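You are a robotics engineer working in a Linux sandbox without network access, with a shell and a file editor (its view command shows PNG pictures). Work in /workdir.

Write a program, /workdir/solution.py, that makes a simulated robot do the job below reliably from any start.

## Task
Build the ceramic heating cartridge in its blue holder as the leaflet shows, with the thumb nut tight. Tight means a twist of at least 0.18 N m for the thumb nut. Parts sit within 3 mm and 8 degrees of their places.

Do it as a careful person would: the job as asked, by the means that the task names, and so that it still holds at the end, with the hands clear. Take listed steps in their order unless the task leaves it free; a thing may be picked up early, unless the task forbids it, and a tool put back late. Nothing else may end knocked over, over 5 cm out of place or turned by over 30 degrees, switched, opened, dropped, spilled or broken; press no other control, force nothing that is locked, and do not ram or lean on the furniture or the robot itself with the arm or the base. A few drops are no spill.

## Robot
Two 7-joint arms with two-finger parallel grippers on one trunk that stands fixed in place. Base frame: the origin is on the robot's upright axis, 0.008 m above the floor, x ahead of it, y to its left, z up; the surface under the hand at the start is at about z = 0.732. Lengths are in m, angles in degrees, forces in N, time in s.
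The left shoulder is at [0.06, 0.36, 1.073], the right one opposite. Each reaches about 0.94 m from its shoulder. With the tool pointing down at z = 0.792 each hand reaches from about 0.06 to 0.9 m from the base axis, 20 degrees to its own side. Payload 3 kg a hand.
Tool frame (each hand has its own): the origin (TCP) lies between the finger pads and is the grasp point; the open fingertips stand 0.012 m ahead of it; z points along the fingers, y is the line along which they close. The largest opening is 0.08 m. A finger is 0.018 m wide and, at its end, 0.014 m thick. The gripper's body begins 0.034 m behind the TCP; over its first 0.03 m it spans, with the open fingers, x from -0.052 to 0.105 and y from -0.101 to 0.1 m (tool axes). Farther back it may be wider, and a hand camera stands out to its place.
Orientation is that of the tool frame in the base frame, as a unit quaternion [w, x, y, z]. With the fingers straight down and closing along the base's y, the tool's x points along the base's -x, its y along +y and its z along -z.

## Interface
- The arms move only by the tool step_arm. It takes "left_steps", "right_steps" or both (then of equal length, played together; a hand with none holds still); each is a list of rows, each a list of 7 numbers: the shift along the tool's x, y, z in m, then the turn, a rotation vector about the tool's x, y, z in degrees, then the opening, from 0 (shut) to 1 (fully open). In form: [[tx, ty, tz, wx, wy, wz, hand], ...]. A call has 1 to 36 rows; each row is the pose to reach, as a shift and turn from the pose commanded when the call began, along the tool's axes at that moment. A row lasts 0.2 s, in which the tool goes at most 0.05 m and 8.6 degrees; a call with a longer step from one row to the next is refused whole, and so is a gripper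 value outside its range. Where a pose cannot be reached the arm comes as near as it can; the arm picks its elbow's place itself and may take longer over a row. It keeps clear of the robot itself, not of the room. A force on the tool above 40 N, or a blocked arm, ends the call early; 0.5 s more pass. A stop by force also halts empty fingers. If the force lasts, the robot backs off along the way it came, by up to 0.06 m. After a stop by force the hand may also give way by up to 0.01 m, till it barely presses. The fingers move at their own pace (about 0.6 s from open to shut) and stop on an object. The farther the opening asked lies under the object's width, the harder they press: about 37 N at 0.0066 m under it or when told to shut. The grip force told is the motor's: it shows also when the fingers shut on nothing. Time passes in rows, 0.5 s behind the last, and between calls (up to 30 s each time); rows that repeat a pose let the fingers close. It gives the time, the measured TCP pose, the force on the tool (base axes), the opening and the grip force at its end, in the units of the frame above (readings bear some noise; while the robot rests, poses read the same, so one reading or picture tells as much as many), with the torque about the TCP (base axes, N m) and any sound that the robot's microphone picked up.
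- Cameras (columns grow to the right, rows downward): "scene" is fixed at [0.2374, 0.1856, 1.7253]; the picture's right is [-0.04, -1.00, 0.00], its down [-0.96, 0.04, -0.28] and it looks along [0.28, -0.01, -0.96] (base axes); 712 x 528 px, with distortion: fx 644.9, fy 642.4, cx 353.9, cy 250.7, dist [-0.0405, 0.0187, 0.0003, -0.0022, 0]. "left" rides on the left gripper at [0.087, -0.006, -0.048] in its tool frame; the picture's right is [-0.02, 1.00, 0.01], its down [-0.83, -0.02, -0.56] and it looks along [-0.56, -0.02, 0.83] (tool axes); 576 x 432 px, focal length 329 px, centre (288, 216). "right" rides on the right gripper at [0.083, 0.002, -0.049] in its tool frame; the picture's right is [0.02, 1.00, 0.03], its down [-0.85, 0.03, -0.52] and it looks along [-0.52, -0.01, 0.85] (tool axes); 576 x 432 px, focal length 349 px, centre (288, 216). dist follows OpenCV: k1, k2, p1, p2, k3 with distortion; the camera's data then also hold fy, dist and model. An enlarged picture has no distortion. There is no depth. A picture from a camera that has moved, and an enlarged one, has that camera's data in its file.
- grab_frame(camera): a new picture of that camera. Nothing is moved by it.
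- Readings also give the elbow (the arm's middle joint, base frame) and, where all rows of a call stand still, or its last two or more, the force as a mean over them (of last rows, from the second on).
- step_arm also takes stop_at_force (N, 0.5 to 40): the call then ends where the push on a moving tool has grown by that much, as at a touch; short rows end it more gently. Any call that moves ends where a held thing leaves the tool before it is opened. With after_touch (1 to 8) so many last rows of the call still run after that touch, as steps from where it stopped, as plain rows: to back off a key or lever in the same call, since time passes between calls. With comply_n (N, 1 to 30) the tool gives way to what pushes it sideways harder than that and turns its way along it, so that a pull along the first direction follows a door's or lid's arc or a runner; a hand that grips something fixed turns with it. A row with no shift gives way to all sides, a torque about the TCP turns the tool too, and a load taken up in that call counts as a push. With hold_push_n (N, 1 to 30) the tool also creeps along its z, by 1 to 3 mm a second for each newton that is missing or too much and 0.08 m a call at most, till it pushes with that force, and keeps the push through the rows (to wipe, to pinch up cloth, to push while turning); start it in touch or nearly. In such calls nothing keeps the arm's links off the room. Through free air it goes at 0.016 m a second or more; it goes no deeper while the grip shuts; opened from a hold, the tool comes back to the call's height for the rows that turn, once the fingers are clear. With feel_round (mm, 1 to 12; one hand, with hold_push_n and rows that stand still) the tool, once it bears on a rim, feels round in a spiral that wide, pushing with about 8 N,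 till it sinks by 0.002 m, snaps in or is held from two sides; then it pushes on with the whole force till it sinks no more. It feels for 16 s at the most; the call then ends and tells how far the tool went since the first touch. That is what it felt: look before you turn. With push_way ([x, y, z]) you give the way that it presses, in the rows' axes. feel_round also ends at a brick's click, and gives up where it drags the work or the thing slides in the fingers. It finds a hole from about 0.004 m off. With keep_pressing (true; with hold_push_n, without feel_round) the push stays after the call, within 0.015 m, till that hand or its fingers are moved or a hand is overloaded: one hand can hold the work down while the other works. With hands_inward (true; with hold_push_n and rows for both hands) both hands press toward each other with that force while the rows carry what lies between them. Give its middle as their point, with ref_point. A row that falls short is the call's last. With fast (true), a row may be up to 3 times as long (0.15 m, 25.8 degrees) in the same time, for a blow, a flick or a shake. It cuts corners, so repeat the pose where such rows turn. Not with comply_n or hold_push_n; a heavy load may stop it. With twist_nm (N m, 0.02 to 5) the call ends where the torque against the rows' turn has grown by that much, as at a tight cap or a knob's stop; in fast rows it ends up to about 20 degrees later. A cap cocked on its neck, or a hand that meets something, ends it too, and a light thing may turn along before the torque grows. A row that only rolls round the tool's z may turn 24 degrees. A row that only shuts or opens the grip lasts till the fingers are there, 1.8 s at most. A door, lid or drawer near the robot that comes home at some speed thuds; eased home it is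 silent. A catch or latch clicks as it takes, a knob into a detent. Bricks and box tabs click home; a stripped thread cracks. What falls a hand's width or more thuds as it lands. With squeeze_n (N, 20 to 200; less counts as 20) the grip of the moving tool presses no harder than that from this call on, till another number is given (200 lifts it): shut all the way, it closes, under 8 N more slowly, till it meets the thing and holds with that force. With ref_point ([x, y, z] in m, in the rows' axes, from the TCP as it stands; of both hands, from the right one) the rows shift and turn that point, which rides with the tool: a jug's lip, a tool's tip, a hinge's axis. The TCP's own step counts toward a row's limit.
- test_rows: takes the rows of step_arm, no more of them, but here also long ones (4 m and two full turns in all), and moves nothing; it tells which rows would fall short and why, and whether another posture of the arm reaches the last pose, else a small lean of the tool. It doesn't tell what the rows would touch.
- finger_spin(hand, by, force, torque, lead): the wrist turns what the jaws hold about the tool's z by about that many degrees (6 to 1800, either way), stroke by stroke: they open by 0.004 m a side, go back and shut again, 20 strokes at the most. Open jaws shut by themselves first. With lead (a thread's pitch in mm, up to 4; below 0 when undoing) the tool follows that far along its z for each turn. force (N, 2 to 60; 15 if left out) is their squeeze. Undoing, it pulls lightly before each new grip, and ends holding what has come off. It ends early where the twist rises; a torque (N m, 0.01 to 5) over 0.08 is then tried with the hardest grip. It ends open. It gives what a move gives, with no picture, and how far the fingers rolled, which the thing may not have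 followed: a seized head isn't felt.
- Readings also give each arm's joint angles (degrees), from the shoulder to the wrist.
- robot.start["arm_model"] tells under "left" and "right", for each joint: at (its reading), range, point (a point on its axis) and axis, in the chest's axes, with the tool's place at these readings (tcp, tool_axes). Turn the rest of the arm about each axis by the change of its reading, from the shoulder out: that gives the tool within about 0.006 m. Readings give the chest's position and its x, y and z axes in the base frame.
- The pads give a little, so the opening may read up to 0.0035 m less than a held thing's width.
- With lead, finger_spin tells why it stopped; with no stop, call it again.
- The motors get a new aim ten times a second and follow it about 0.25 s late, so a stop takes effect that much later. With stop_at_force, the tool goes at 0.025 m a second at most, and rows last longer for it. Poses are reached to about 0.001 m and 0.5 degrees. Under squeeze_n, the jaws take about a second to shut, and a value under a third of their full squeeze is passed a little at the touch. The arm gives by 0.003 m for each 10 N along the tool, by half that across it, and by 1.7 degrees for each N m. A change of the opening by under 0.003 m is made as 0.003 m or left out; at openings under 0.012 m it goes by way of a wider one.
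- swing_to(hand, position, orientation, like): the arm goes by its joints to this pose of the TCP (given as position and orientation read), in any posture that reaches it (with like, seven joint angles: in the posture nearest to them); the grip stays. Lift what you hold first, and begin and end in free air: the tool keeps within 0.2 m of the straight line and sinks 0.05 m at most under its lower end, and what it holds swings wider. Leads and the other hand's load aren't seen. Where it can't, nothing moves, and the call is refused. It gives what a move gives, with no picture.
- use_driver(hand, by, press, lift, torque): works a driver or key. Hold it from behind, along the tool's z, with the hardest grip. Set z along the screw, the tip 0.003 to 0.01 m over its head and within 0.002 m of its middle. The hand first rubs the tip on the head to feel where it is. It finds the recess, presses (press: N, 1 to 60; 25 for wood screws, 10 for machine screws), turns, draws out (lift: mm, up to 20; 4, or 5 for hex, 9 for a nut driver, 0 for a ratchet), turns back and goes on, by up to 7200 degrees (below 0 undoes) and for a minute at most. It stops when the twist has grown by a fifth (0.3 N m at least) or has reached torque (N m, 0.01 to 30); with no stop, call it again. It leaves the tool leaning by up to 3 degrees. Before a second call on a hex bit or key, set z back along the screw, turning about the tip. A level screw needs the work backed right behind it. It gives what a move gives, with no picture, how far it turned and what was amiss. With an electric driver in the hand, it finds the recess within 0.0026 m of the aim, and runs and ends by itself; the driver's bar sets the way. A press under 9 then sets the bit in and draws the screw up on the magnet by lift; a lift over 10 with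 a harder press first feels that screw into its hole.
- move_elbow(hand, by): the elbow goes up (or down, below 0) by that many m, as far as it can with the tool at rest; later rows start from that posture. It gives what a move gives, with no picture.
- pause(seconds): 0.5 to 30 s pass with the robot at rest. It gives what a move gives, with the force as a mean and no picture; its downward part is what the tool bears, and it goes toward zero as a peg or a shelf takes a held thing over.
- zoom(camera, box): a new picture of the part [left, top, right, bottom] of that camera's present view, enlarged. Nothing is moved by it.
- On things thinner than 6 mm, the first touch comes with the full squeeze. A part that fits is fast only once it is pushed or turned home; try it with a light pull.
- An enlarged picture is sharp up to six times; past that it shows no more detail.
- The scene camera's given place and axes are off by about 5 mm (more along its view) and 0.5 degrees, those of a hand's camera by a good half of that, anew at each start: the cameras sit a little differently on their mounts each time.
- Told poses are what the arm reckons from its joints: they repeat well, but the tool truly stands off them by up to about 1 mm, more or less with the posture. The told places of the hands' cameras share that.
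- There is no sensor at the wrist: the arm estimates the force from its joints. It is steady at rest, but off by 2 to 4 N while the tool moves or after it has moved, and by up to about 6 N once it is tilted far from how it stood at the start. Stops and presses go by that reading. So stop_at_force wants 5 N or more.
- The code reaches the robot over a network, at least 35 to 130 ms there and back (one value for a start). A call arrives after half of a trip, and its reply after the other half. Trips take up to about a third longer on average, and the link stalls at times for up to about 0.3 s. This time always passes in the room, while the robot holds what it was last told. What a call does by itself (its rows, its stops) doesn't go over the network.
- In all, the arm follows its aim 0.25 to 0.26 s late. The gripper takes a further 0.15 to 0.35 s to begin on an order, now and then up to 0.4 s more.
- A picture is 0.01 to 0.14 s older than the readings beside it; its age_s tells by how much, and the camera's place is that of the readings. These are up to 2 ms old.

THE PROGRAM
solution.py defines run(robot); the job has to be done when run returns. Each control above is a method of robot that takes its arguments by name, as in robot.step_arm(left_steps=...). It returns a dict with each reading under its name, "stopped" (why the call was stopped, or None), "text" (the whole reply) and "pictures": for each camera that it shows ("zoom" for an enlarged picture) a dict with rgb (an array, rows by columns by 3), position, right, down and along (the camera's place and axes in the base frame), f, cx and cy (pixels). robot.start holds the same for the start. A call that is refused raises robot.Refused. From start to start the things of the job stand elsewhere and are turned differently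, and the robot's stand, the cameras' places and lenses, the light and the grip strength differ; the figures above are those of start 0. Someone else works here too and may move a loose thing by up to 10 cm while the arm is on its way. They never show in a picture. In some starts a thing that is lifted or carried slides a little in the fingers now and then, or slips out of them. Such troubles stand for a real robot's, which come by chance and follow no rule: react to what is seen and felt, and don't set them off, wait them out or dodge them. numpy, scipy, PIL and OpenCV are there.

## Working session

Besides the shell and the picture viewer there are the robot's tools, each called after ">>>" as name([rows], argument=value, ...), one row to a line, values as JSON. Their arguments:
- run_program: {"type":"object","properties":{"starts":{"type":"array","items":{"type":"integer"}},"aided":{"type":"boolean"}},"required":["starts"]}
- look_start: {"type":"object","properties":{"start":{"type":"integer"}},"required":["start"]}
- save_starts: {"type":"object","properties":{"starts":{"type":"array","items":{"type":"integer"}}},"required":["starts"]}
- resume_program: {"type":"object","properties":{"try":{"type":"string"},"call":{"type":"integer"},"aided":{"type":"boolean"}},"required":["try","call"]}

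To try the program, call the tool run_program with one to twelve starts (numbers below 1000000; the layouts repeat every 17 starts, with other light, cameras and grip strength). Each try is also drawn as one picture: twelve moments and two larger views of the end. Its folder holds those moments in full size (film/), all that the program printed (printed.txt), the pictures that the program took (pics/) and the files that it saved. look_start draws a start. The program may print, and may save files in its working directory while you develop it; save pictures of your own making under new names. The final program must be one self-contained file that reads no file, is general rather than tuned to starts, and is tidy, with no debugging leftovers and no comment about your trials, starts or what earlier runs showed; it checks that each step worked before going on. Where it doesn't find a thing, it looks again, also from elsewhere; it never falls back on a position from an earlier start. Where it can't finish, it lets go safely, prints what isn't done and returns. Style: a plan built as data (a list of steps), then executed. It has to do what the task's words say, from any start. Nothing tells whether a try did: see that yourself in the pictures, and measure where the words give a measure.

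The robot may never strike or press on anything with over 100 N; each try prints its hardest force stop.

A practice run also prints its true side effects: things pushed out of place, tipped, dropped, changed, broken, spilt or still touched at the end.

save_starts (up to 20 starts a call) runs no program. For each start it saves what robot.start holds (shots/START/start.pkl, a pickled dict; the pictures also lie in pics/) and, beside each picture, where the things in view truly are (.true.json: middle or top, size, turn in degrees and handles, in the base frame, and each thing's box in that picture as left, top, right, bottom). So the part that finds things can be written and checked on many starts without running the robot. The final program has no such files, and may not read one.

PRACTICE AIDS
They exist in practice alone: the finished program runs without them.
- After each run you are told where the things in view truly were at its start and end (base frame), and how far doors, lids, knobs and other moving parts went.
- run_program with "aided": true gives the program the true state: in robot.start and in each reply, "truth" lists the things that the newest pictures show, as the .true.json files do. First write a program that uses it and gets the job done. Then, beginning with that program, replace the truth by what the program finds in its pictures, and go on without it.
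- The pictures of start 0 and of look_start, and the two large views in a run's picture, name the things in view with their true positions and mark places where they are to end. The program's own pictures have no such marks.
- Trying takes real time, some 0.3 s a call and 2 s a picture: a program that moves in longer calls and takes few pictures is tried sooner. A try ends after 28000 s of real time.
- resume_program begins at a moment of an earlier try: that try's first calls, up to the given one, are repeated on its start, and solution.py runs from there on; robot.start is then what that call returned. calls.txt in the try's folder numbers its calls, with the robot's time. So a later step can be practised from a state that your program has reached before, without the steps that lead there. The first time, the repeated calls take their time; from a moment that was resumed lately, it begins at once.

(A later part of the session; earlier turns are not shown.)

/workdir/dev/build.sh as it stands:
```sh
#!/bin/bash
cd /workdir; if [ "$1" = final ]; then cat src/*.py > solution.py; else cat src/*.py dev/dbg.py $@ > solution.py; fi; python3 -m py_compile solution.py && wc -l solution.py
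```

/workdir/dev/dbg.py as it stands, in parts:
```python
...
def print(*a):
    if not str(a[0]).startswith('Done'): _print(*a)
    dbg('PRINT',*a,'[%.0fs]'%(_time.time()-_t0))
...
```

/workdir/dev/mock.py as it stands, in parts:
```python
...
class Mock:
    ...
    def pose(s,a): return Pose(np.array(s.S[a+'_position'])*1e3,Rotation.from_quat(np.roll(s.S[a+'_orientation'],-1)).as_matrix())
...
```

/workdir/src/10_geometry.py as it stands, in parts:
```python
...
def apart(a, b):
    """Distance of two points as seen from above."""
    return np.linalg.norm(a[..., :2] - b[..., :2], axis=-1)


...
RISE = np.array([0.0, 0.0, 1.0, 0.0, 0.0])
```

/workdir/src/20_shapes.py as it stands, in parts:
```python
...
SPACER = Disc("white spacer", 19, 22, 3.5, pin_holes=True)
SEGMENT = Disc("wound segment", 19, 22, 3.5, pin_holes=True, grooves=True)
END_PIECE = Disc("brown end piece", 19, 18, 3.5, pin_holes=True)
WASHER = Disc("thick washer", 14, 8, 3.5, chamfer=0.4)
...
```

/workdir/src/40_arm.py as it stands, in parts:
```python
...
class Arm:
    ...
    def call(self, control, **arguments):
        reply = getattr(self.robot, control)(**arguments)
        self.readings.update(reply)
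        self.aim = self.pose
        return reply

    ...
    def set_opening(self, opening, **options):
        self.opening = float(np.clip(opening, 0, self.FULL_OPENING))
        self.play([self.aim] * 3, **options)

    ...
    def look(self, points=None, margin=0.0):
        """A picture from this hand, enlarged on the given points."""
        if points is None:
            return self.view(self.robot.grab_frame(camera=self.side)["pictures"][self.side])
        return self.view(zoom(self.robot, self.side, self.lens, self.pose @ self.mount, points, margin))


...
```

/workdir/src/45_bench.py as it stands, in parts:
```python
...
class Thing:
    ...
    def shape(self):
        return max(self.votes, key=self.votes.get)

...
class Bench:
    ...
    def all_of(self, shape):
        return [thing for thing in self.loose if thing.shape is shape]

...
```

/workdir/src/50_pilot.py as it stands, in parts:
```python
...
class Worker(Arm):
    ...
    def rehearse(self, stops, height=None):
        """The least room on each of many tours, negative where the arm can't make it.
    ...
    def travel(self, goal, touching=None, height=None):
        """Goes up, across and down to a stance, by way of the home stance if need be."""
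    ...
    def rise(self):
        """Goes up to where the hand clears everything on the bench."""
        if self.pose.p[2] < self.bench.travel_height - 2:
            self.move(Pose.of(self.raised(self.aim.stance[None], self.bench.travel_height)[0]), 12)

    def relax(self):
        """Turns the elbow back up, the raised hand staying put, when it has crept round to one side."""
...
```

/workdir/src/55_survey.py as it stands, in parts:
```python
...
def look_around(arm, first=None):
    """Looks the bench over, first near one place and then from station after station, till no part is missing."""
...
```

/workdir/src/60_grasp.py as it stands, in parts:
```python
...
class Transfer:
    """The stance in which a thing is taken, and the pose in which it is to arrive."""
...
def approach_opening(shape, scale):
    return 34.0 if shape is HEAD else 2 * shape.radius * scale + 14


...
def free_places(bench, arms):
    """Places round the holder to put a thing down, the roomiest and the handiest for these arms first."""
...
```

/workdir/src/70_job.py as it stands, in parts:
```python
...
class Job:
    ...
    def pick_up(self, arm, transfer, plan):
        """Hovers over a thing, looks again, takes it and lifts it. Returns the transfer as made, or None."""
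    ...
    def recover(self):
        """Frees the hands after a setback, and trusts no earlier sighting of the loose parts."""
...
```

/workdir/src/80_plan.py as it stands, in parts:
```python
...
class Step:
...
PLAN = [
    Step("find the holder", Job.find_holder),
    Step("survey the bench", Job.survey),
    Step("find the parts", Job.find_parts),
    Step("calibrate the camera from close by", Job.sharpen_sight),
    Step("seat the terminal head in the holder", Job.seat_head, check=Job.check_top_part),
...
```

```bash
cd /workdir && cat > dev/t6.py <<'EOF'

def _drop(job,shape,n):
    rng=np.random.default_rng(n); arm,b=job.arm,job.bench; t=min(b.all_of(shape),key=lambda t:apart(t.pose.p,arm.linkage.shoulder)); op=approach_opening(shape,b.scale)
    S=np.array([[*t.pose.p[:2],b.height+16,y,-25] for y in range(0,360,15)]); arm.relax()
    r=arm.rehearse([(S+RISE*45,op,None),(S,op,t.pose.p)])
    if r.max()<3 or not job.pick_up(arm,Transfer(t,S[r.argmax()],None),lambda t:None): return print('skip',shape.name)
    for p in free_places(b,{arm})[1:]:
        S=np.array([[*p[:2],b.height+30,y,60] for y in range(0,360,30)]); r=arm.rehearse([(S,op,None)])
        if r.max()>2: break
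    arm.travel(S[r.argmax()]); arm.set_opening(op); arm.call('pause',seconds=2)
    arm.look(); print('dropped',shape.name,p,[(t['centre'],t['yaw']) for t in DBG.get('truth',[]) if t['name']==shape.name and apart(np.array(t['centre'])*1e3,p)<90])
    arm.rise(); job.recover(); look_around(arm,b.unsettled)
PLAN[4:4]=[Step('drop',_drop,(s,n)) for n,s in enumerate([END_PIECE,WASHER,SPACER,SEGMENT])]
EOF
dev/build.sh dev/t6.py; grep -B3 -A12 "PRINT dropped" runs/030_start109/log.txt | cut -c1-150; grep LOOK_AR runs/030_start109/log.txt | tail -1
```

```text
1950 solution.py
#123 t=143.2 l step_arm n=8  p=[570.6 177.4 781.2] yaw -90.1 lean 69.8 w=36.5 g=22.9 F=[ 1.1 -2.  -2.5] M=0.12 q=[ 49  54 -14  94 -39  86 -32]  
#124 t=144.6 l step_arm n=3  p=[570.4 177.2 781.1] yaw -89.9 lean 69.7 w=55.5 g=0.0 F=[ 0.4 -0.7  0.8] M=0.07 q=[ 49  54 -14  94 -39  86 -32]  
#125 t=147.1 l pause n=0 {'seconds': 2} p=[570.4 177.2 781.1] yaw -89.9 lean 69.7 w=55.5 g=0.2 F=[ 0.4 -0.7  0.9] M=0.06 q=[ 49  54 -14  94 -39  86 -3
PRINT dropped [] [120s]
#127 t=151.6 l step_arm n=19  p=[ 571.2  178.  1000. ] yaw -89.9 lean 69.6 w=55.5 g=0.2 F=[-0.8 -0.5 -1.5] M=-0.12 q=[ 53  30 -18 101 -44  99 -43]  
#128 t=152.4 r step_arm n=1  p=[ 450.1 -449.  1091.2] yaw 19.9 lean -0.0 w=80.0 g=0.2 F=[ 0.8  1.2 -0.4] M=0.14 q=[  0 -27 -12 143  -6  64 -28]  
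#129 t=154.3 l step_arm n=3  p=[571.2 178.  999.7] yaw -90.0 lean 69.7 w=0.0 g=17.9 F=[-0.9 -0.5 -1.5] M=-0.13 q=[ 53  30 -18 101 -44  99 -43]  
#130 t=156.1 l step_arm n=3  p=[571.2 178.  999.8] yaw -90.0 lean 69.7 w=40.1 g=0.1 F=[-0.9 -0.6 -1.5] M=-0.12 q=[ 53  30 -18 101 -44  99 -43]  
#131 t=158.3 l step_arm n=8  p=[588.1 215.5 999.3] yaw -90.0 lean 15.2 w=40.1 g=0.1 F=[ 1.2 -0.8 -0.7] M=0.06 q=[ 36   7 -17 120 -14  58 -63]  
  rec#101 [690. 185. 745.] wound segment <[689.25 184.19 745.01] yaw 92.0 tilt 0.0> [0.83, 0.71, 0.26, 0.24, 0.24, 0.98, 0.19]
  rec#102 [741. 122. 745.] wound segment <[741.55 121.21 744.9 ] yaw 74.7 tilt 0.0> [0.82, 0.73, 0.22, 0.16, 0.19, 0.96, 0.19]
  rec#103 [706. 319. 745.] terminal head <[706.22 319.92 744.89] yaw 65.8 tilt 0.0> [0.2, 0.21, 0.16, 0.21, 0.88, 0.48]
  rec#104 [573. 156. 745.] brown end piece <[570.73 152.66 744.96] yaw 64.7 tilt 0.0> [0.83, 0.99, 0.17, 0.21, 0.1, 0.99, 0.83, 0.22]
  rec#105 [727. 143. 745.] wound segment <[741.6  121.14 744.89] yaw 74.6 tilt 0.0> [0.83, 0.74, 0.18, 0.19, 0.21, 0.96, 0.27]
  rec#106 [739.  68. 745.] None None [0.25, 0.27, 0.23, 0.23, 0.19, 0.48]
  rec#107 [627. 307. 745.] None None [0.03, 0.03, 0.02, 0.04, 0.02, 0.04, 0.02, 0.04]
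  LOOK_AROUND [('thumb', 1, [450.0, -9.0]), ('thick', 1, [392.0, -100.0]), ('wound', 1, [631.0, -74.0]), ('white', 1, [722.0, -221.0]), ('wound', 1, [736.0, -78.0]), ('white', 1, [736.0, 33.0]), ('wound', 2, [742.0, 121.0]), ('termi', 2, [706.0, 320.0]), ('wound', 3, [689.0, 185.0]), ('brown', 2, [571.0, 153.0])] (4.8s)
```

>>> run_program(starts=[109,114], aided=true)

```text
start 109: the program ran to its end; ended at 326 s after 270 calls; force stops 0; side effects: none; picture: runs/031_start109/film.png
truly, at the start (base frame, m): terminal head middle [0.707, 0.321, 0.843], turned 66.0 degrees; white spacer middle [0.738, 0.033, 0.756], turned 140.0 degrees; white spacer middle [0.723, -0.222, 0.756], turned 104.0 degrees; wound segment middle [0.742, 0.122, 0.756], turned 75.0 degrees; wound segment middle [0.632, -0.074, 0.756], turned -64.0 degrees; wound segment middle [0.69, 0.185, 0.756], turned -88.0 degrees; wound segment middle [0.737, -0.078, 0.756], turned 2.0 degrees; brown end piece middle [0.62, -0.144, 0.754], turned -106.0 degrees; thick washer middle [0.391, -0.101, 0.749], turned 158.0 degrees; thumb nut middle [0.451, -0.009, 0.754], turned 100.0 degrees; copper short element middle [0.78, -0.406, 0.81], turned -101.0 degrees; round cover middle [0.655, -0.587, 0.909], turned -101.0 degrees; small boiler middle [0.666, -0.589, 0.82], turned -101.0 degrees
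truly, at the end (base frame, m): terminal head middle [0.707, 0.321, 0.843], turned 66.0 degrees; white spacer middle [0.535, -0.035, 0.756], turned 137.0 degrees; white spacer middle [0.723, -0.222, 0.756], turned 104.0 degrees; wound segment middle [0.742, 0.122, 0.756], turned 75.0 degrees; wound segment middle [0.632, -0.074, 0.756], turned -64.0 degrees; wound segment middle [0.69, 0.185, 0.756], turned -88.0 degrees; wound segment middle [0.737, -0.078, 0.756], turned 2.0 degrees; brown end piece middle [0.535, 0.207, 0.754], turned 64.0 degrees; thumb nut middle [0.451, -0.009, 0.754], turned 100.0 degrees; round cover middle [0.655, -0.587, 0.909], turned -101.0 degrees; small boiler middle [0.666, -0.589, 0.82], turned -101.0 degrees; cartridge leaflet middle [0.94, 0.01, 0.887], turned -97.0 degrees; copper short element middle [0.78, -0.406, 0.81], turned -101.0 degrees
dropped brown end piece [551.73 211.82 744.77] [([0.535, 0.207, 0.754], 64.0)]
dropped thick washer [472.59 117.5  744.77] [([0.468, 0.111, 0.749], 43.0)]
Trouble with 'drop': the white spacer does not lie in the fingers as it should
Trouble with 'drop': the white spacer does not lie in the fingers as it should
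Trouble with 'drop': the white spacer does not lie in the fingers as it should
Trouble with 'drop': the white spacer does not lie in the fingers as it should
Not done: drop; drop; seat the terminal head in the holder; put a white spacer on the rod; put a white spacer on the rod; put a wound segment on the rod; put a wound segment on the rod; put a wound segment on the rod; put a wound segment on the rod; put a brown end piece on the rod; put a thick washer on the rod; put a thumb nut on the rod; screw the thumb nut tight; take the hands away

start 114: the program ran to its end; ended at 961 s after 715 calls; force stops 0; side effects: none; picture: runs/031_start114/film.png
truly, at the start (base frame, m): terminal head middle [0.372, 0.215, 0.834], turned -98.0 degrees; white spacer middle [0.405, 0.459, 0.747], turned 175.0 degrees; white spacer middle [0.443, 0.265, 0.747], turned 124.0 degrees; wound segment middle [0.636, -0.08, 0.747], turned -40.0 degrees; wound segment middle [0.445, 0.035, 0.747], turned -50.0 degrees; wound segment middle [0.537, 0.356, 0.747], turned 90.0 degrees; wound segment middle [0.533, 0.096, 0.747], turned 56.0 degrees; brown end piece middle [0.445, 0.34, 0.745], turned -16.0 degrees; thick washer middle [0.611, 0.261, 0.74], turned -85.0 degrees; thumb nut middle [0.542, -0.012, 0.745], turned -121.0 degrees; cartridge leaflet middle [0.796, 0.313, 0.869], turned -83.0 degrees; copper short element middle [0.772, -0.186, 0.802], turned -85.0 degrees
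truly, at the end (base frame, m): terminal head middle [0.512, 0.22, 0.841], turned -86.0 degrees; white spacer middle [0.511, 0.221, 0.782], turned -87.0 degrees; white spacer middle [0.512, 0.22, 0.803], turned 93.0 degrees; wound segment middle [0.512, 0.221, 0.846], turned -87.0 degrees; wound segment middle [0.511, 0.221, 0.824], turned -87.0 degrees; wound segment middle [0.511, 0.22, 0.889], turned -87.0 degrees; wound segment middle [0.512, 0.221, 0.867], turned 93.0 degrees; brown end piece middle [0.511, 0.221, 0.908], turned 93.0 degrees; thick washer middle [0.512, 0.221, 0.921], turned -55.0 degrees; thumb nut middle [0.512, 0.22, 0.933], turned 173.0 degrees; round cover middle [0.702, -0.394, 0.901], turned -85.0 degrees; small boiler middle [0.713, -0.393, 0.812], turned -85.0 degrees; cartridge leaflet middle [0.796, 0.313, 0.869], turned -83.0 degrees
dropped brown end piece [550.39 436.78 736.91] [([0.566, 0.417, 0.745], 24.0)]
dropped thick washer [619.43 130.14 736.91] [([0.613, 0.137, 0.74], -55.0)]
dropped white spacer [622.19  29.6  736.91] [([0.586, 0.037, 0.747], -38.0)]
dropped wound segment [582.19 341.37 736.91] []
The thumb nut withstands 0.21 N m.
```

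```bash
cd /workdir && ls runs | tail -20 && wc -l src/* && cat src/70_job.py
```

```text
019_start7
025_start104
025_start105
025_start109
025_start110
025_start111
025_start112
025_start113
025_start114
026_start113
027_start0
027_start114
028_start0
028_start114
029_start0
029_start114
030_start109
030_start114
031_start109
031_start114
   14 src/00_head.py
  114 src/10_geometry.py
  206 src/20_shapes.py
  189 src/30_vision.py
  143 src/32_finding.py
   74 src/35_body.py
  118 src/40_arm.py
  122 src/45_bench.py
  160 src/50_pilot.py
  128 src/55_survey.py
  117 src/60_grasp.py
  418 src/70_job.py
   52 src/80_plan.py
 1855 total


# ---------------------------------------------------------------- the job

class Job:
    """The steps of the job and their checks. The left arm builds; the right one fetches."""

    def __init__(self, robot, parts):
        self.bench, readings = Bench(parts), dict(robot.start)
        self.arm, self.helper = (Worker(robot, side, readings, self.bench) for side in ("left", "right"))
        self.arm.partner, self.helper.partner = self.helper, self.arm

    # -- getting ready

    def find_holder(self):
        arm, bench = self.arm, self.bench
        self.helper.glide(self.helper.home, SURVEY_HEIGHT)
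        arm.set_opening(arm.FULL_OPENING)
        for x, aside in ((500, -140), (500, -20), (520, -280), (420, -140), (600, -140), (500, -420)):
            arm.glide(np.array([x, arm.linkage.shoulder[1] + aside, SURVEY_HEIGHT, 0, 12]), SURVEY_HEIGHT)
            score, pose, scale = find_holder(arm.look())
            if score > 0.52:
                bench.holder, bench.scale = pose, scale
                return
        raise Setback("the blue holder is not in sight")

    def survey(self):
        arm, bench = self.arm, self.bench
        arm.travel(arm.vantage(bench.holder.p, SURVEY_HEIGHT, 0, 12))
        views = [arm.look(), *panorama(arm, bench.holder.p, bearing(bench.left) + np.arange(0, 360, 60)),
                 *panorama(arm, bench.holder.p - bench.left * 160 + bench.front * 80,
                           bearing(bench.left) - np.array([130, 190]))]
        self.map_bench(views)
        before = arm.mount_error
        bench.holder, scale = calibrate(arm, HOLDER, bench.holder, SURVEY_HEIGHT - 40, SURVEY_HEIGHT + 20)
        bench.set_level(bench.holder.p[2], scale)
        for view in views:
            view.pose = view.pose @ before.inverse() @ arm.mount_error
        self.map_bench(views)

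    def map_bench(self, views):
        bench = self.bench
        bench.left_edge = find_bench_edge(views, bench.holder.p, bench.left) or 300.0
        bench.front_edge = find_bench_edge(views, bench.holder.p, bench.front) or bench.UNSEEN_EDGE
        bench.fixtures = find_fixtures(views, bench)

    def find_parts(self):
        look_around(self.arm)
        absent = self.bench.missing()
        if absent:
            raise Setback("not in sight: " + ", ".join(shape.name for shape in absent))

    def sharpen_sight(self):
        """Calibrates the camera once more, from close by, on the ceramic piece that stands most free."""
        arm, bench = self.arm, self.bench
        tall = bench.obstacles()[bench.obstacles()[:, 2] > bench.height + 60]

        def room(thing):
            return min(apart(tall, thing.pose.p).min(), bench.from_wall(thing.pose.p) - 100,
                       820 - apart(thing.pose.p, arm.linkage.shoulder)) - 40 * thing.shape.grooves

        thing = max((thing for thing in bench.loose if thing.shape in CERAMICS), key=room)
        try:
            thing.pose, scale = calibrate(arm, thing.shape, thing.pose, bench.height + 85, bench.height + 150)
        except Setback:
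            look_around(arm, thing.pose.p)
            raise
        bench.set_level(thing.pose.p[2], scale)

    # -- handling

    def take(self, shape, goal, **terms):
        """Picks up a part of this kind so that it can be brought to a goal; returns its pose there."""
        arm, bench = self.arm, self.bench
        plan = functools.partial(plan_transfer, arm, goal=goal, **terms)
        arm.berth = arm.WIDE_BERTH
        for _ in range(10):
            if bench.unsettled is not None or not bench.all_of(shape):
                place, bench.unsettled = bench.unsettled, None
                look_around(arm, place)
            things = bench.all_of(shape)
            if not things:
                raise Setback(f"no {shape.name} is in sight")
            arm.relax()
            transfer = plan(things)
            if transfer is None and self.move_one_of(things):
                continue
            transfer = transfer or plan(things, most_fall=ROD_TOP)
            if transfer is None:
                self.make_room(things[0])
            elif transfer := self.pick_up(arm, transfer, plan):
                return transfer.arrival
        raise Setback(f"the {shape.name} could not be picked up")

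    def make_room(self, thing):
        """For a thing that neither hand can get at: first lets the arm pass closer, then moves a neighbour away."""
        if self.arm.berth > self.arm.NARROW_BERTH:
            self.arm.berth = self.arm.NARROW_BERTH
        elif not self.move_one_of([other for other in self.bench.loose if 0 < apart(other.middle, thing.middle) < 80]):
            raise Setback(f"neither hand can get at the {thing.shape.name}")

    def pick_up(self, arm, transfer, plan):
        """Hovers over a thing, looks again, takes it and lifts it. Returns the transfer as made, or None."""
        bench, thing = self.bench, transfer.thing
        shape = thing.shape
        arm.opening = approach_opening(shape, bench.scale)
        for _ in range(3):
            arm.travel(transfer.grasp + RISE * (HOVER - 2 * min(transfer.grasp[4], 0)))
            expected = thing.pose
            if not self.confirm(arm, thing) or thing.shape is not shape:
                if bench.missing():
                    look_around(arm, expected.p)
                return None
            grasp = transfer.grasp + np.append(thing.pose.p - expected.p, [0, 0])
            room = arm.room_for_hand(grasp[None], arm.opening, bench.obstacles(but=thing.pose.p))[0]
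            turned = max(abs(wrap(thing.pose.yaw - expected.yaw, 180)), abs(thing.pose.tilt - expected.tilt))
            if apart(thing.pose.p, expected.p) < 6 and turned < 6 and room > 1.5:
                break
            transfer = plan([thing])
            if transfer is None:
                return None
        else:
            return None
        if arm.move(Pose.of(grasp + RISE * 24), 12) or arm.move(Pose.of(grasp), 5, stop_at_force=8):
            if arm.pose.p[2] > grasp[2] + 2:
                raise Setback(f"the fingers met something beside the {shape.name}")
        arm.set_opening(0)
        arm.load, arm.grip = thing, arm.pose.inverse() @ thing.pose
        bench.loose.remove(thing)
        if thing.upright:
            self.check_grip(arm, ON_TABLE)
        arm.move(arm.aim.shifted(UP * HOVER), 12)
        self.check_load(arm)
        return transfer

    def confirm(self, arm, thing):
        """Looks at a thing from close by, and at what stands round it."""
        bench = self.bench
        scan(arm, arm.look(), thing.pose.p)
        if thing not in bench.loose:
            return False
        if thing.shape is HEAD:
            block = measure(arm, HEAD_BLOCK, thing.pose, ON_TABLE, 10, range(-45, 45, 5))[0]
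            guesses = [block, block.turned(UP * 90)]
            pose, support = best_fit(head_views(arm, block), HEAD, guesses, bench.scale, ON_TABLE)
        elif thing.upright:
            pose, support = measure(arm, thing.shape, thing.pose, ON_TABLE, 3)
        else:
            pose, support = measure(arm, thing.shape.fallen, thing.pose, FALLEN, 0)
        thing.pose = bench.grounded(thing.shape, pose)
        if support < 0.4 or abs(pose.p[2] - thing.pose.p[2]) > 2.5:
            bench.loose.remove(thing)
        return thing in bench.loose

    def check_load(self, arm):
        shape = arm.load.shape
        if arm.width < (1.2 * ROD_RADIUS if shape is HEAD else 1.5 * shape.radius):
            self.bench.fallen.add(shape)
            arm.load, self.bench.unsettled = None, self.bench.under(arm.pose.p)
            raise Setback(f"the {shape.name} is not in the fingers")

    def check_grip(self, arm, freedom=FREE):
        """Sees how the thing lies in the fingers; once off the bench, it may have slid down in them."""
        self.check_load(arm)
        shape = arm.load.shape
        slides = np.arange(0, min(shape.height, 25) if freedom is FREE else 1, 4)
        if shape is HEAD:
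            pose, support = measure_head(arm, arm.held, freedom, -slides)
        else:
            pose, support = measure(arm, shape, arm.held, freedom, 10, lifts=-slides[:4])
        if support < 0.45:
            raise Setback(f"the {shape.name} does not lie in the fingers as it should")
        arm.grip = arm.pose.inverse() @ pose

    def put_down(self, arm, pose):
        """Stands the held thing on the bench."""
        thing, stance = arm.load, (pose @ arm.grip.inverse()).stance
        arm.travel(stance + RISE * HOVER)
        self.check_load(arm)
        arm.move(Pose.of(stance + RISE * 12), 12)
        arm.move(Pose.of(stance - RISE * 1.5), 2, stop_at_force=6)
        if not thing.upright:
            self.bench.unsettled = self.bench.under(pose.p)
        thing.pose = pose
        self.bench.loose.append(thing)
        self.let_go(arm)
        arm.move(arm.aim.shifted(UP * HOVER), 12)

    def let_go(self, arm):
        arm.set_opening(approach_opening(arm.load.shape, self.bench.scale))
        arm.load = None

    def move_one_of(self, things):
        """Moves one of the things to a handy place, tipping it up if it has fallen; tells whether there is a way."""
        for arm in (self.arm, self.helper):
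            if arm is self.helper:
                self.arm.travel(self.arm.home)
            for place in free_places(self.bench, {arm, self.arm})[:6]:
                plan = functools.partial(plan_transfer, arm, goal=Pose(place))
                transfer = plan(things)
                if transfer is None:
                    continue
                if not arm.calibrated:
                    thing = transfer.thing
                    if thing.upright:
                        calibrate(arm, thing.shape, thing.pose, self.bench.height + 100, self.bench.height + 160)
                    else:
                        calibrate(arm, HOLDER, self.bench.holder, SURVEY_HEIGHT - 40, SURVEY_HEIGHT + 20)
                    transfer = plan([thing])
                if transfer := transfer and self.pick_up(arm, transfer, plan):
                    self.put_down(arm, transfer.arrival)
                self.helper.travel(self.helper.home)
                return True
        return False

    def bring(self, pose, pace, **options):
        """Moves the held thing straight to a pose."""
        return self.arm.move(pose @ self.arm.grip.inverse(), pace, **options)

    def lower(self, pose, pace):
        """Lowers the held thing till it bears on something; tells whether it got to the pose."""
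        at_rest = self.arm.force[2]
        for _ in range(4):
            height = self.arm.pose.p[2]
            if not self.bring(pose, pace, stop_at_force=6):
                return True
            if self.arm.force[2] > at_rest + 5 or height - self.arm.pose.p[2] < 2.5:
                break
        return False

    # -- building

    def seat_head(self):
        arm, bench = self.arm, self.bench
        seat = self.take(HEAD, bench.holder.shifted(UP * POCKET_FLOOR * bench.scale), keyed=True)
        self.check_grip(arm)
        over_seat = (seat.shifted(UP * (HOVER - POCKET_FLOOR)) @ arm.grip.inverse()).stance
        arm.travel(over_seat, height=over_seat[2])
        for height in (24, 17):
            self.check_grip(arm)
            holder, support = measure(arm, HOLDER, bench.holder, ON_TABLE, 0)
            seat = aligned((holder if support > 0.25 else bench.holder).at_height(seat.p[2]), arm.held)
            self.bring(seat.shifted(UP * height), 5)
        self.bring(seat.shifted(UP * 14), 3)
        self.lower(seat.shifted(UP * -3), 2)
        if arm.held.p[2] > seat.p[2] + 4:
            raise Setback("the terminal head caught on the pocket's rim")
        self.let_go(arm)
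        bench.head = seat
        arm.rise()

    def thread(self, shape):
        """Leads a part down the rod, as far as the hand can follow it, and lets it go."""
        arm, bench = self.arm, self.bench
        self.take_to_rod(shape)
        self.let_go(arm)
        bench.stack.append(shape)
        arm.rise()

    def take_to_rod(self, shape):
        arm, bench = self.arm, self.bench
        tip = self.take(shape, bench.head.shifted(UP * ROD_TOP * bench.scale), keyed=shape.pin_holes, onto_rod=True)
        arm.travel(sighting_stance((tip @ arm.grip.inverse()).stance, bench), touching=tip.p)
        for _ in range(4):
            self.check_grip(arm)
            self.sight_rod()
            tip = bench.head.shifted(UP * ROD_TOP * bench.scale)
            tip = aligned(tip, arm.held) if shape.pin_holes else Pose(tip.p, rotation(UP * arm.held.yaw))
            for height in (12, 6, 2):
                self.bring(tip.shifted(UP * height), 10)
            depth = min(guided_depth(arm.grip, bench.scale), bench.bare_rod + 1)
            if self.lower(tip.shifted(UP * -6), 2):
                self.lower(tip.shifted(UP * -depth), 3)
            reached = tip.p[2] - arm.held.p[2]
            if reached > (4 if shape is NUT else min(depth - 4, (ROD_TOP - PIN_TOP) * bench.scale + 7)):
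                return
            arm.move(arm.aim.at_height(bench.travel_height - 6), 5)
            arm.move(Pose.of(sighting_stance((tip @ arm.grip.inverse()).stance, bench)), 12)
        raise Setback(f"the {shape.name} would not go down the rod")

    def sight_rod(self):
        arm, bench = self.arm, self.bench
        shape = replace(ROD_TIP, foot=max(ROD_TIP.foot, bench.stack_top / bench.scale + 1))
        view = arm.look(bench.head.place(np.outer([ROD_TIP.foot + 5, ROD_TOP], UP) * bench.scale), 16)
        pose, support = fit([view], shape, search(view, shape, bench.head, bench.scale, 3, grid=0.25), bench.scale, UPRIGHT)
        if support > 0.3:
            bench.head = pose.at_height(bench.head.p[2])

    def find_top_part(self, raised=0.0):
        """The pose of the part last put on, if it is seen in its place or at most so far above it."""
        arm, bench = self.arm, self.bench
        shape, place = bench.built()[-1]
        face = place.place(UP * shape.face * bench.scale)
        others = [arm.vantage(face, bench.travel_height, yaw, lean) for yaw, lean in zip(range(0, 360, 72), (0, 20) * 3)]
        for _ in itertools.chain([arm.pose], arm.tour(others)):
            pose, support = (measure_head(arm, place, FREE) if shape is HEAD
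                             else measure(arm, shape, place, LEVEL, 2, lifts=np.arange(0, raised + 1, 3)))
            if support > 0.42 and apart(pose.p, place.p) < 3.5 and -3 < pose.p[2] - place.p[2] < raised + 2.5:
                return pose
        return None

    def check_top_part(self):
        bench = self.bench
        shape = bench.built()[-1][0]
        if self.find_top_part(NUT_TRAVEL * (shape is NUT)):
            return
        if shape is HEAD:
            bench.head = None
        else:
            bench.stack.pop()
        bench.fallen.add(shape)
        look_around(self.arm, bench.holder.p)
        if shape in bench.missing():
            raise DeadEnd(f"the {shape.name} is seen neither in its place nor on the bench")
        raise Setback(f"the {shape.name} has come down beside its place")

    def reach_for_nut(self):
        """Brings the open fingers round the nut, with the wrist in the middle of its range."""
        arm, bench = self.arm, self.bench
        arm.rise()
        arm.relax()
        nut = self.find_top_part(NUT_TRAVEL)
        if nut is None:
            raise Setback("the thumb nut is not seen on the rod")
        arm.opening = approach_opening(NUT, bench.scale)
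        height = max(nut.p[2] - bench.head.p[2] + NUT.height * bench.scale, bench.stack_top) - 1
        grasp = np.array([*bench.head.place(UP * height), arm.easy_yaw, 0])
        arm.travel(grasp + RISE * 20, touching=nut.p)
        if arm.move(Pose.of(grasp), 5, stop_at_force=8) and arm.pose.p[2] > grasp[2] + 2:
            raise Setback("the fingers met something beside the thumb nut")

    def run_nut_down(self):
        arm = self.arm
        for _ in range(5):
            self.reach_for_nut()
            reply = arm.call("finger_spin", hand=arm.side, by=1080, lead=THREAD_PITCH, torque=PROOF_TORQUE)
            arm.set_opening(arm.opening)
            arm.glide(np.array([*arm.pose.at_height(self.bench.travel_height).p, arm.easy_yaw, 0]))
            if reply["stopped"] and self.find_top_part():
                return
        raise Setback("the thumb nut does not run down")

    def tighten_nut(self):
        """Runs the nut down, then wrings it with the hardest grip till it is well tight or the fingers slip."""
        arm = self.arm
        self.run_nut_down()
        self.reach_for_nut()
        start, opening = arm.aim, arm.opening
        idle, proofs = list(arm.twists(start)), 0
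        for _ in range(6):
            arm.move(start)
            arm.set_opening(0)
            felt, withstood = [], 0.0
            for twist, offset in zip(arm.twists(start), idle):
                felt.append(twist - offset)
                withstood = max(withstood, sum(felt[-3:]) / 3)
                if withstood > FINAL_TORQUE:
                    break
            arm.set_opening(opening)
            proofs += withstood > PROOF_TORQUE
            if withstood > FINAL_TORQUE or proofs == 3:
                print(f"The thumb nut withstands {withstood:.2f} N m.")
                return arm.rise()
        raise Setback("the thumb nut does not get tight")

    def check_nut(self):
        if not self.find_top_part():
            raise Setback("the thumb nut is not seen down on the washer")

    def stand_clear(self):
        for arm in (self.helper, self.arm):
            arm.travel(arm.home)

    def recover(self):
        """Frees the hands after a setback, and trusts no earlier sighting of the loose parts."""
        for thing in self.bench.loose:
            thing.looks = 1
        for arm in (self.helper, self.arm):
            if arm.load:
                arm.set_opening(0)
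                with contextlib.suppress(Setback):
                    self.check_load(arm)
            if not arm.load and arm.width < 30:
                arm.set_opening(40)
            arm.rise()
            if arm.load:
                self.put_aside(arm)
            if arm is self.helper and self.bench.holder:
                arm.travel(arm.home)

    def put_aside(self, arm):
        for place, turn in itertools.product(free_places(self.bench, {arm, self.arm}), (0, 90, -90, 180)):
            axes = rotation(UP * turn) @ righted(arm.held, arm.pose.stance)
            pose = resting(arm.load.shape, place, axes, self.bench.scale)
            stance = (pose @ arm.grip.inverse()).stance
            if arm.rehearse([(stance[None], approach_opening(arm.load.shape, self.bench.scale), None)])[0] > arm.MARGIN:
                return self.put_down(arm, pose)
        raise DeadEnd(f"there is no place to put the {arm.load.shape.name} down")


def head_views(arm, pose):
    scale = arm.bench.scale
    return [arm.look(pose.place(UP * 20), 60), arm.look(pose.place(np.outer([135, 195], UP) * scale), 18)]


def measure_head(arm, pose, freedom, lifts=(0,)):
    """The pose of the terminal head, which may have shifted or swung about its tip, and the share that fits."""
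    views, scale, guesses = head_views(arm, pose), arm.bench.scale, [pose]
    for lifted in (pose.shifted(UP * lift) for lift in lifts):
        shifted = search(views[0], HEAD_BLOCK, lifted, scale, 24, range(-40, 41, 5), 1.0)
        tip = lifted.place(UP * ROD_TOP * scale)
        guesses += [shifted, shifted.turned(np.degrees(np.cross(unit(lifted.p - tip), unit(shifted.p - tip))))]
    return best_fit(views, HEAD, guesses, scale, freedom, 2.5)


def aligned(goal, pose):
    """The goal, or the goal turned by half a turn, whichever is nearer to a pose."""
    return goal if abs(wrap(goal.yaw - pose.yaw)) < 90 else goal.turned(UP * 180)
```

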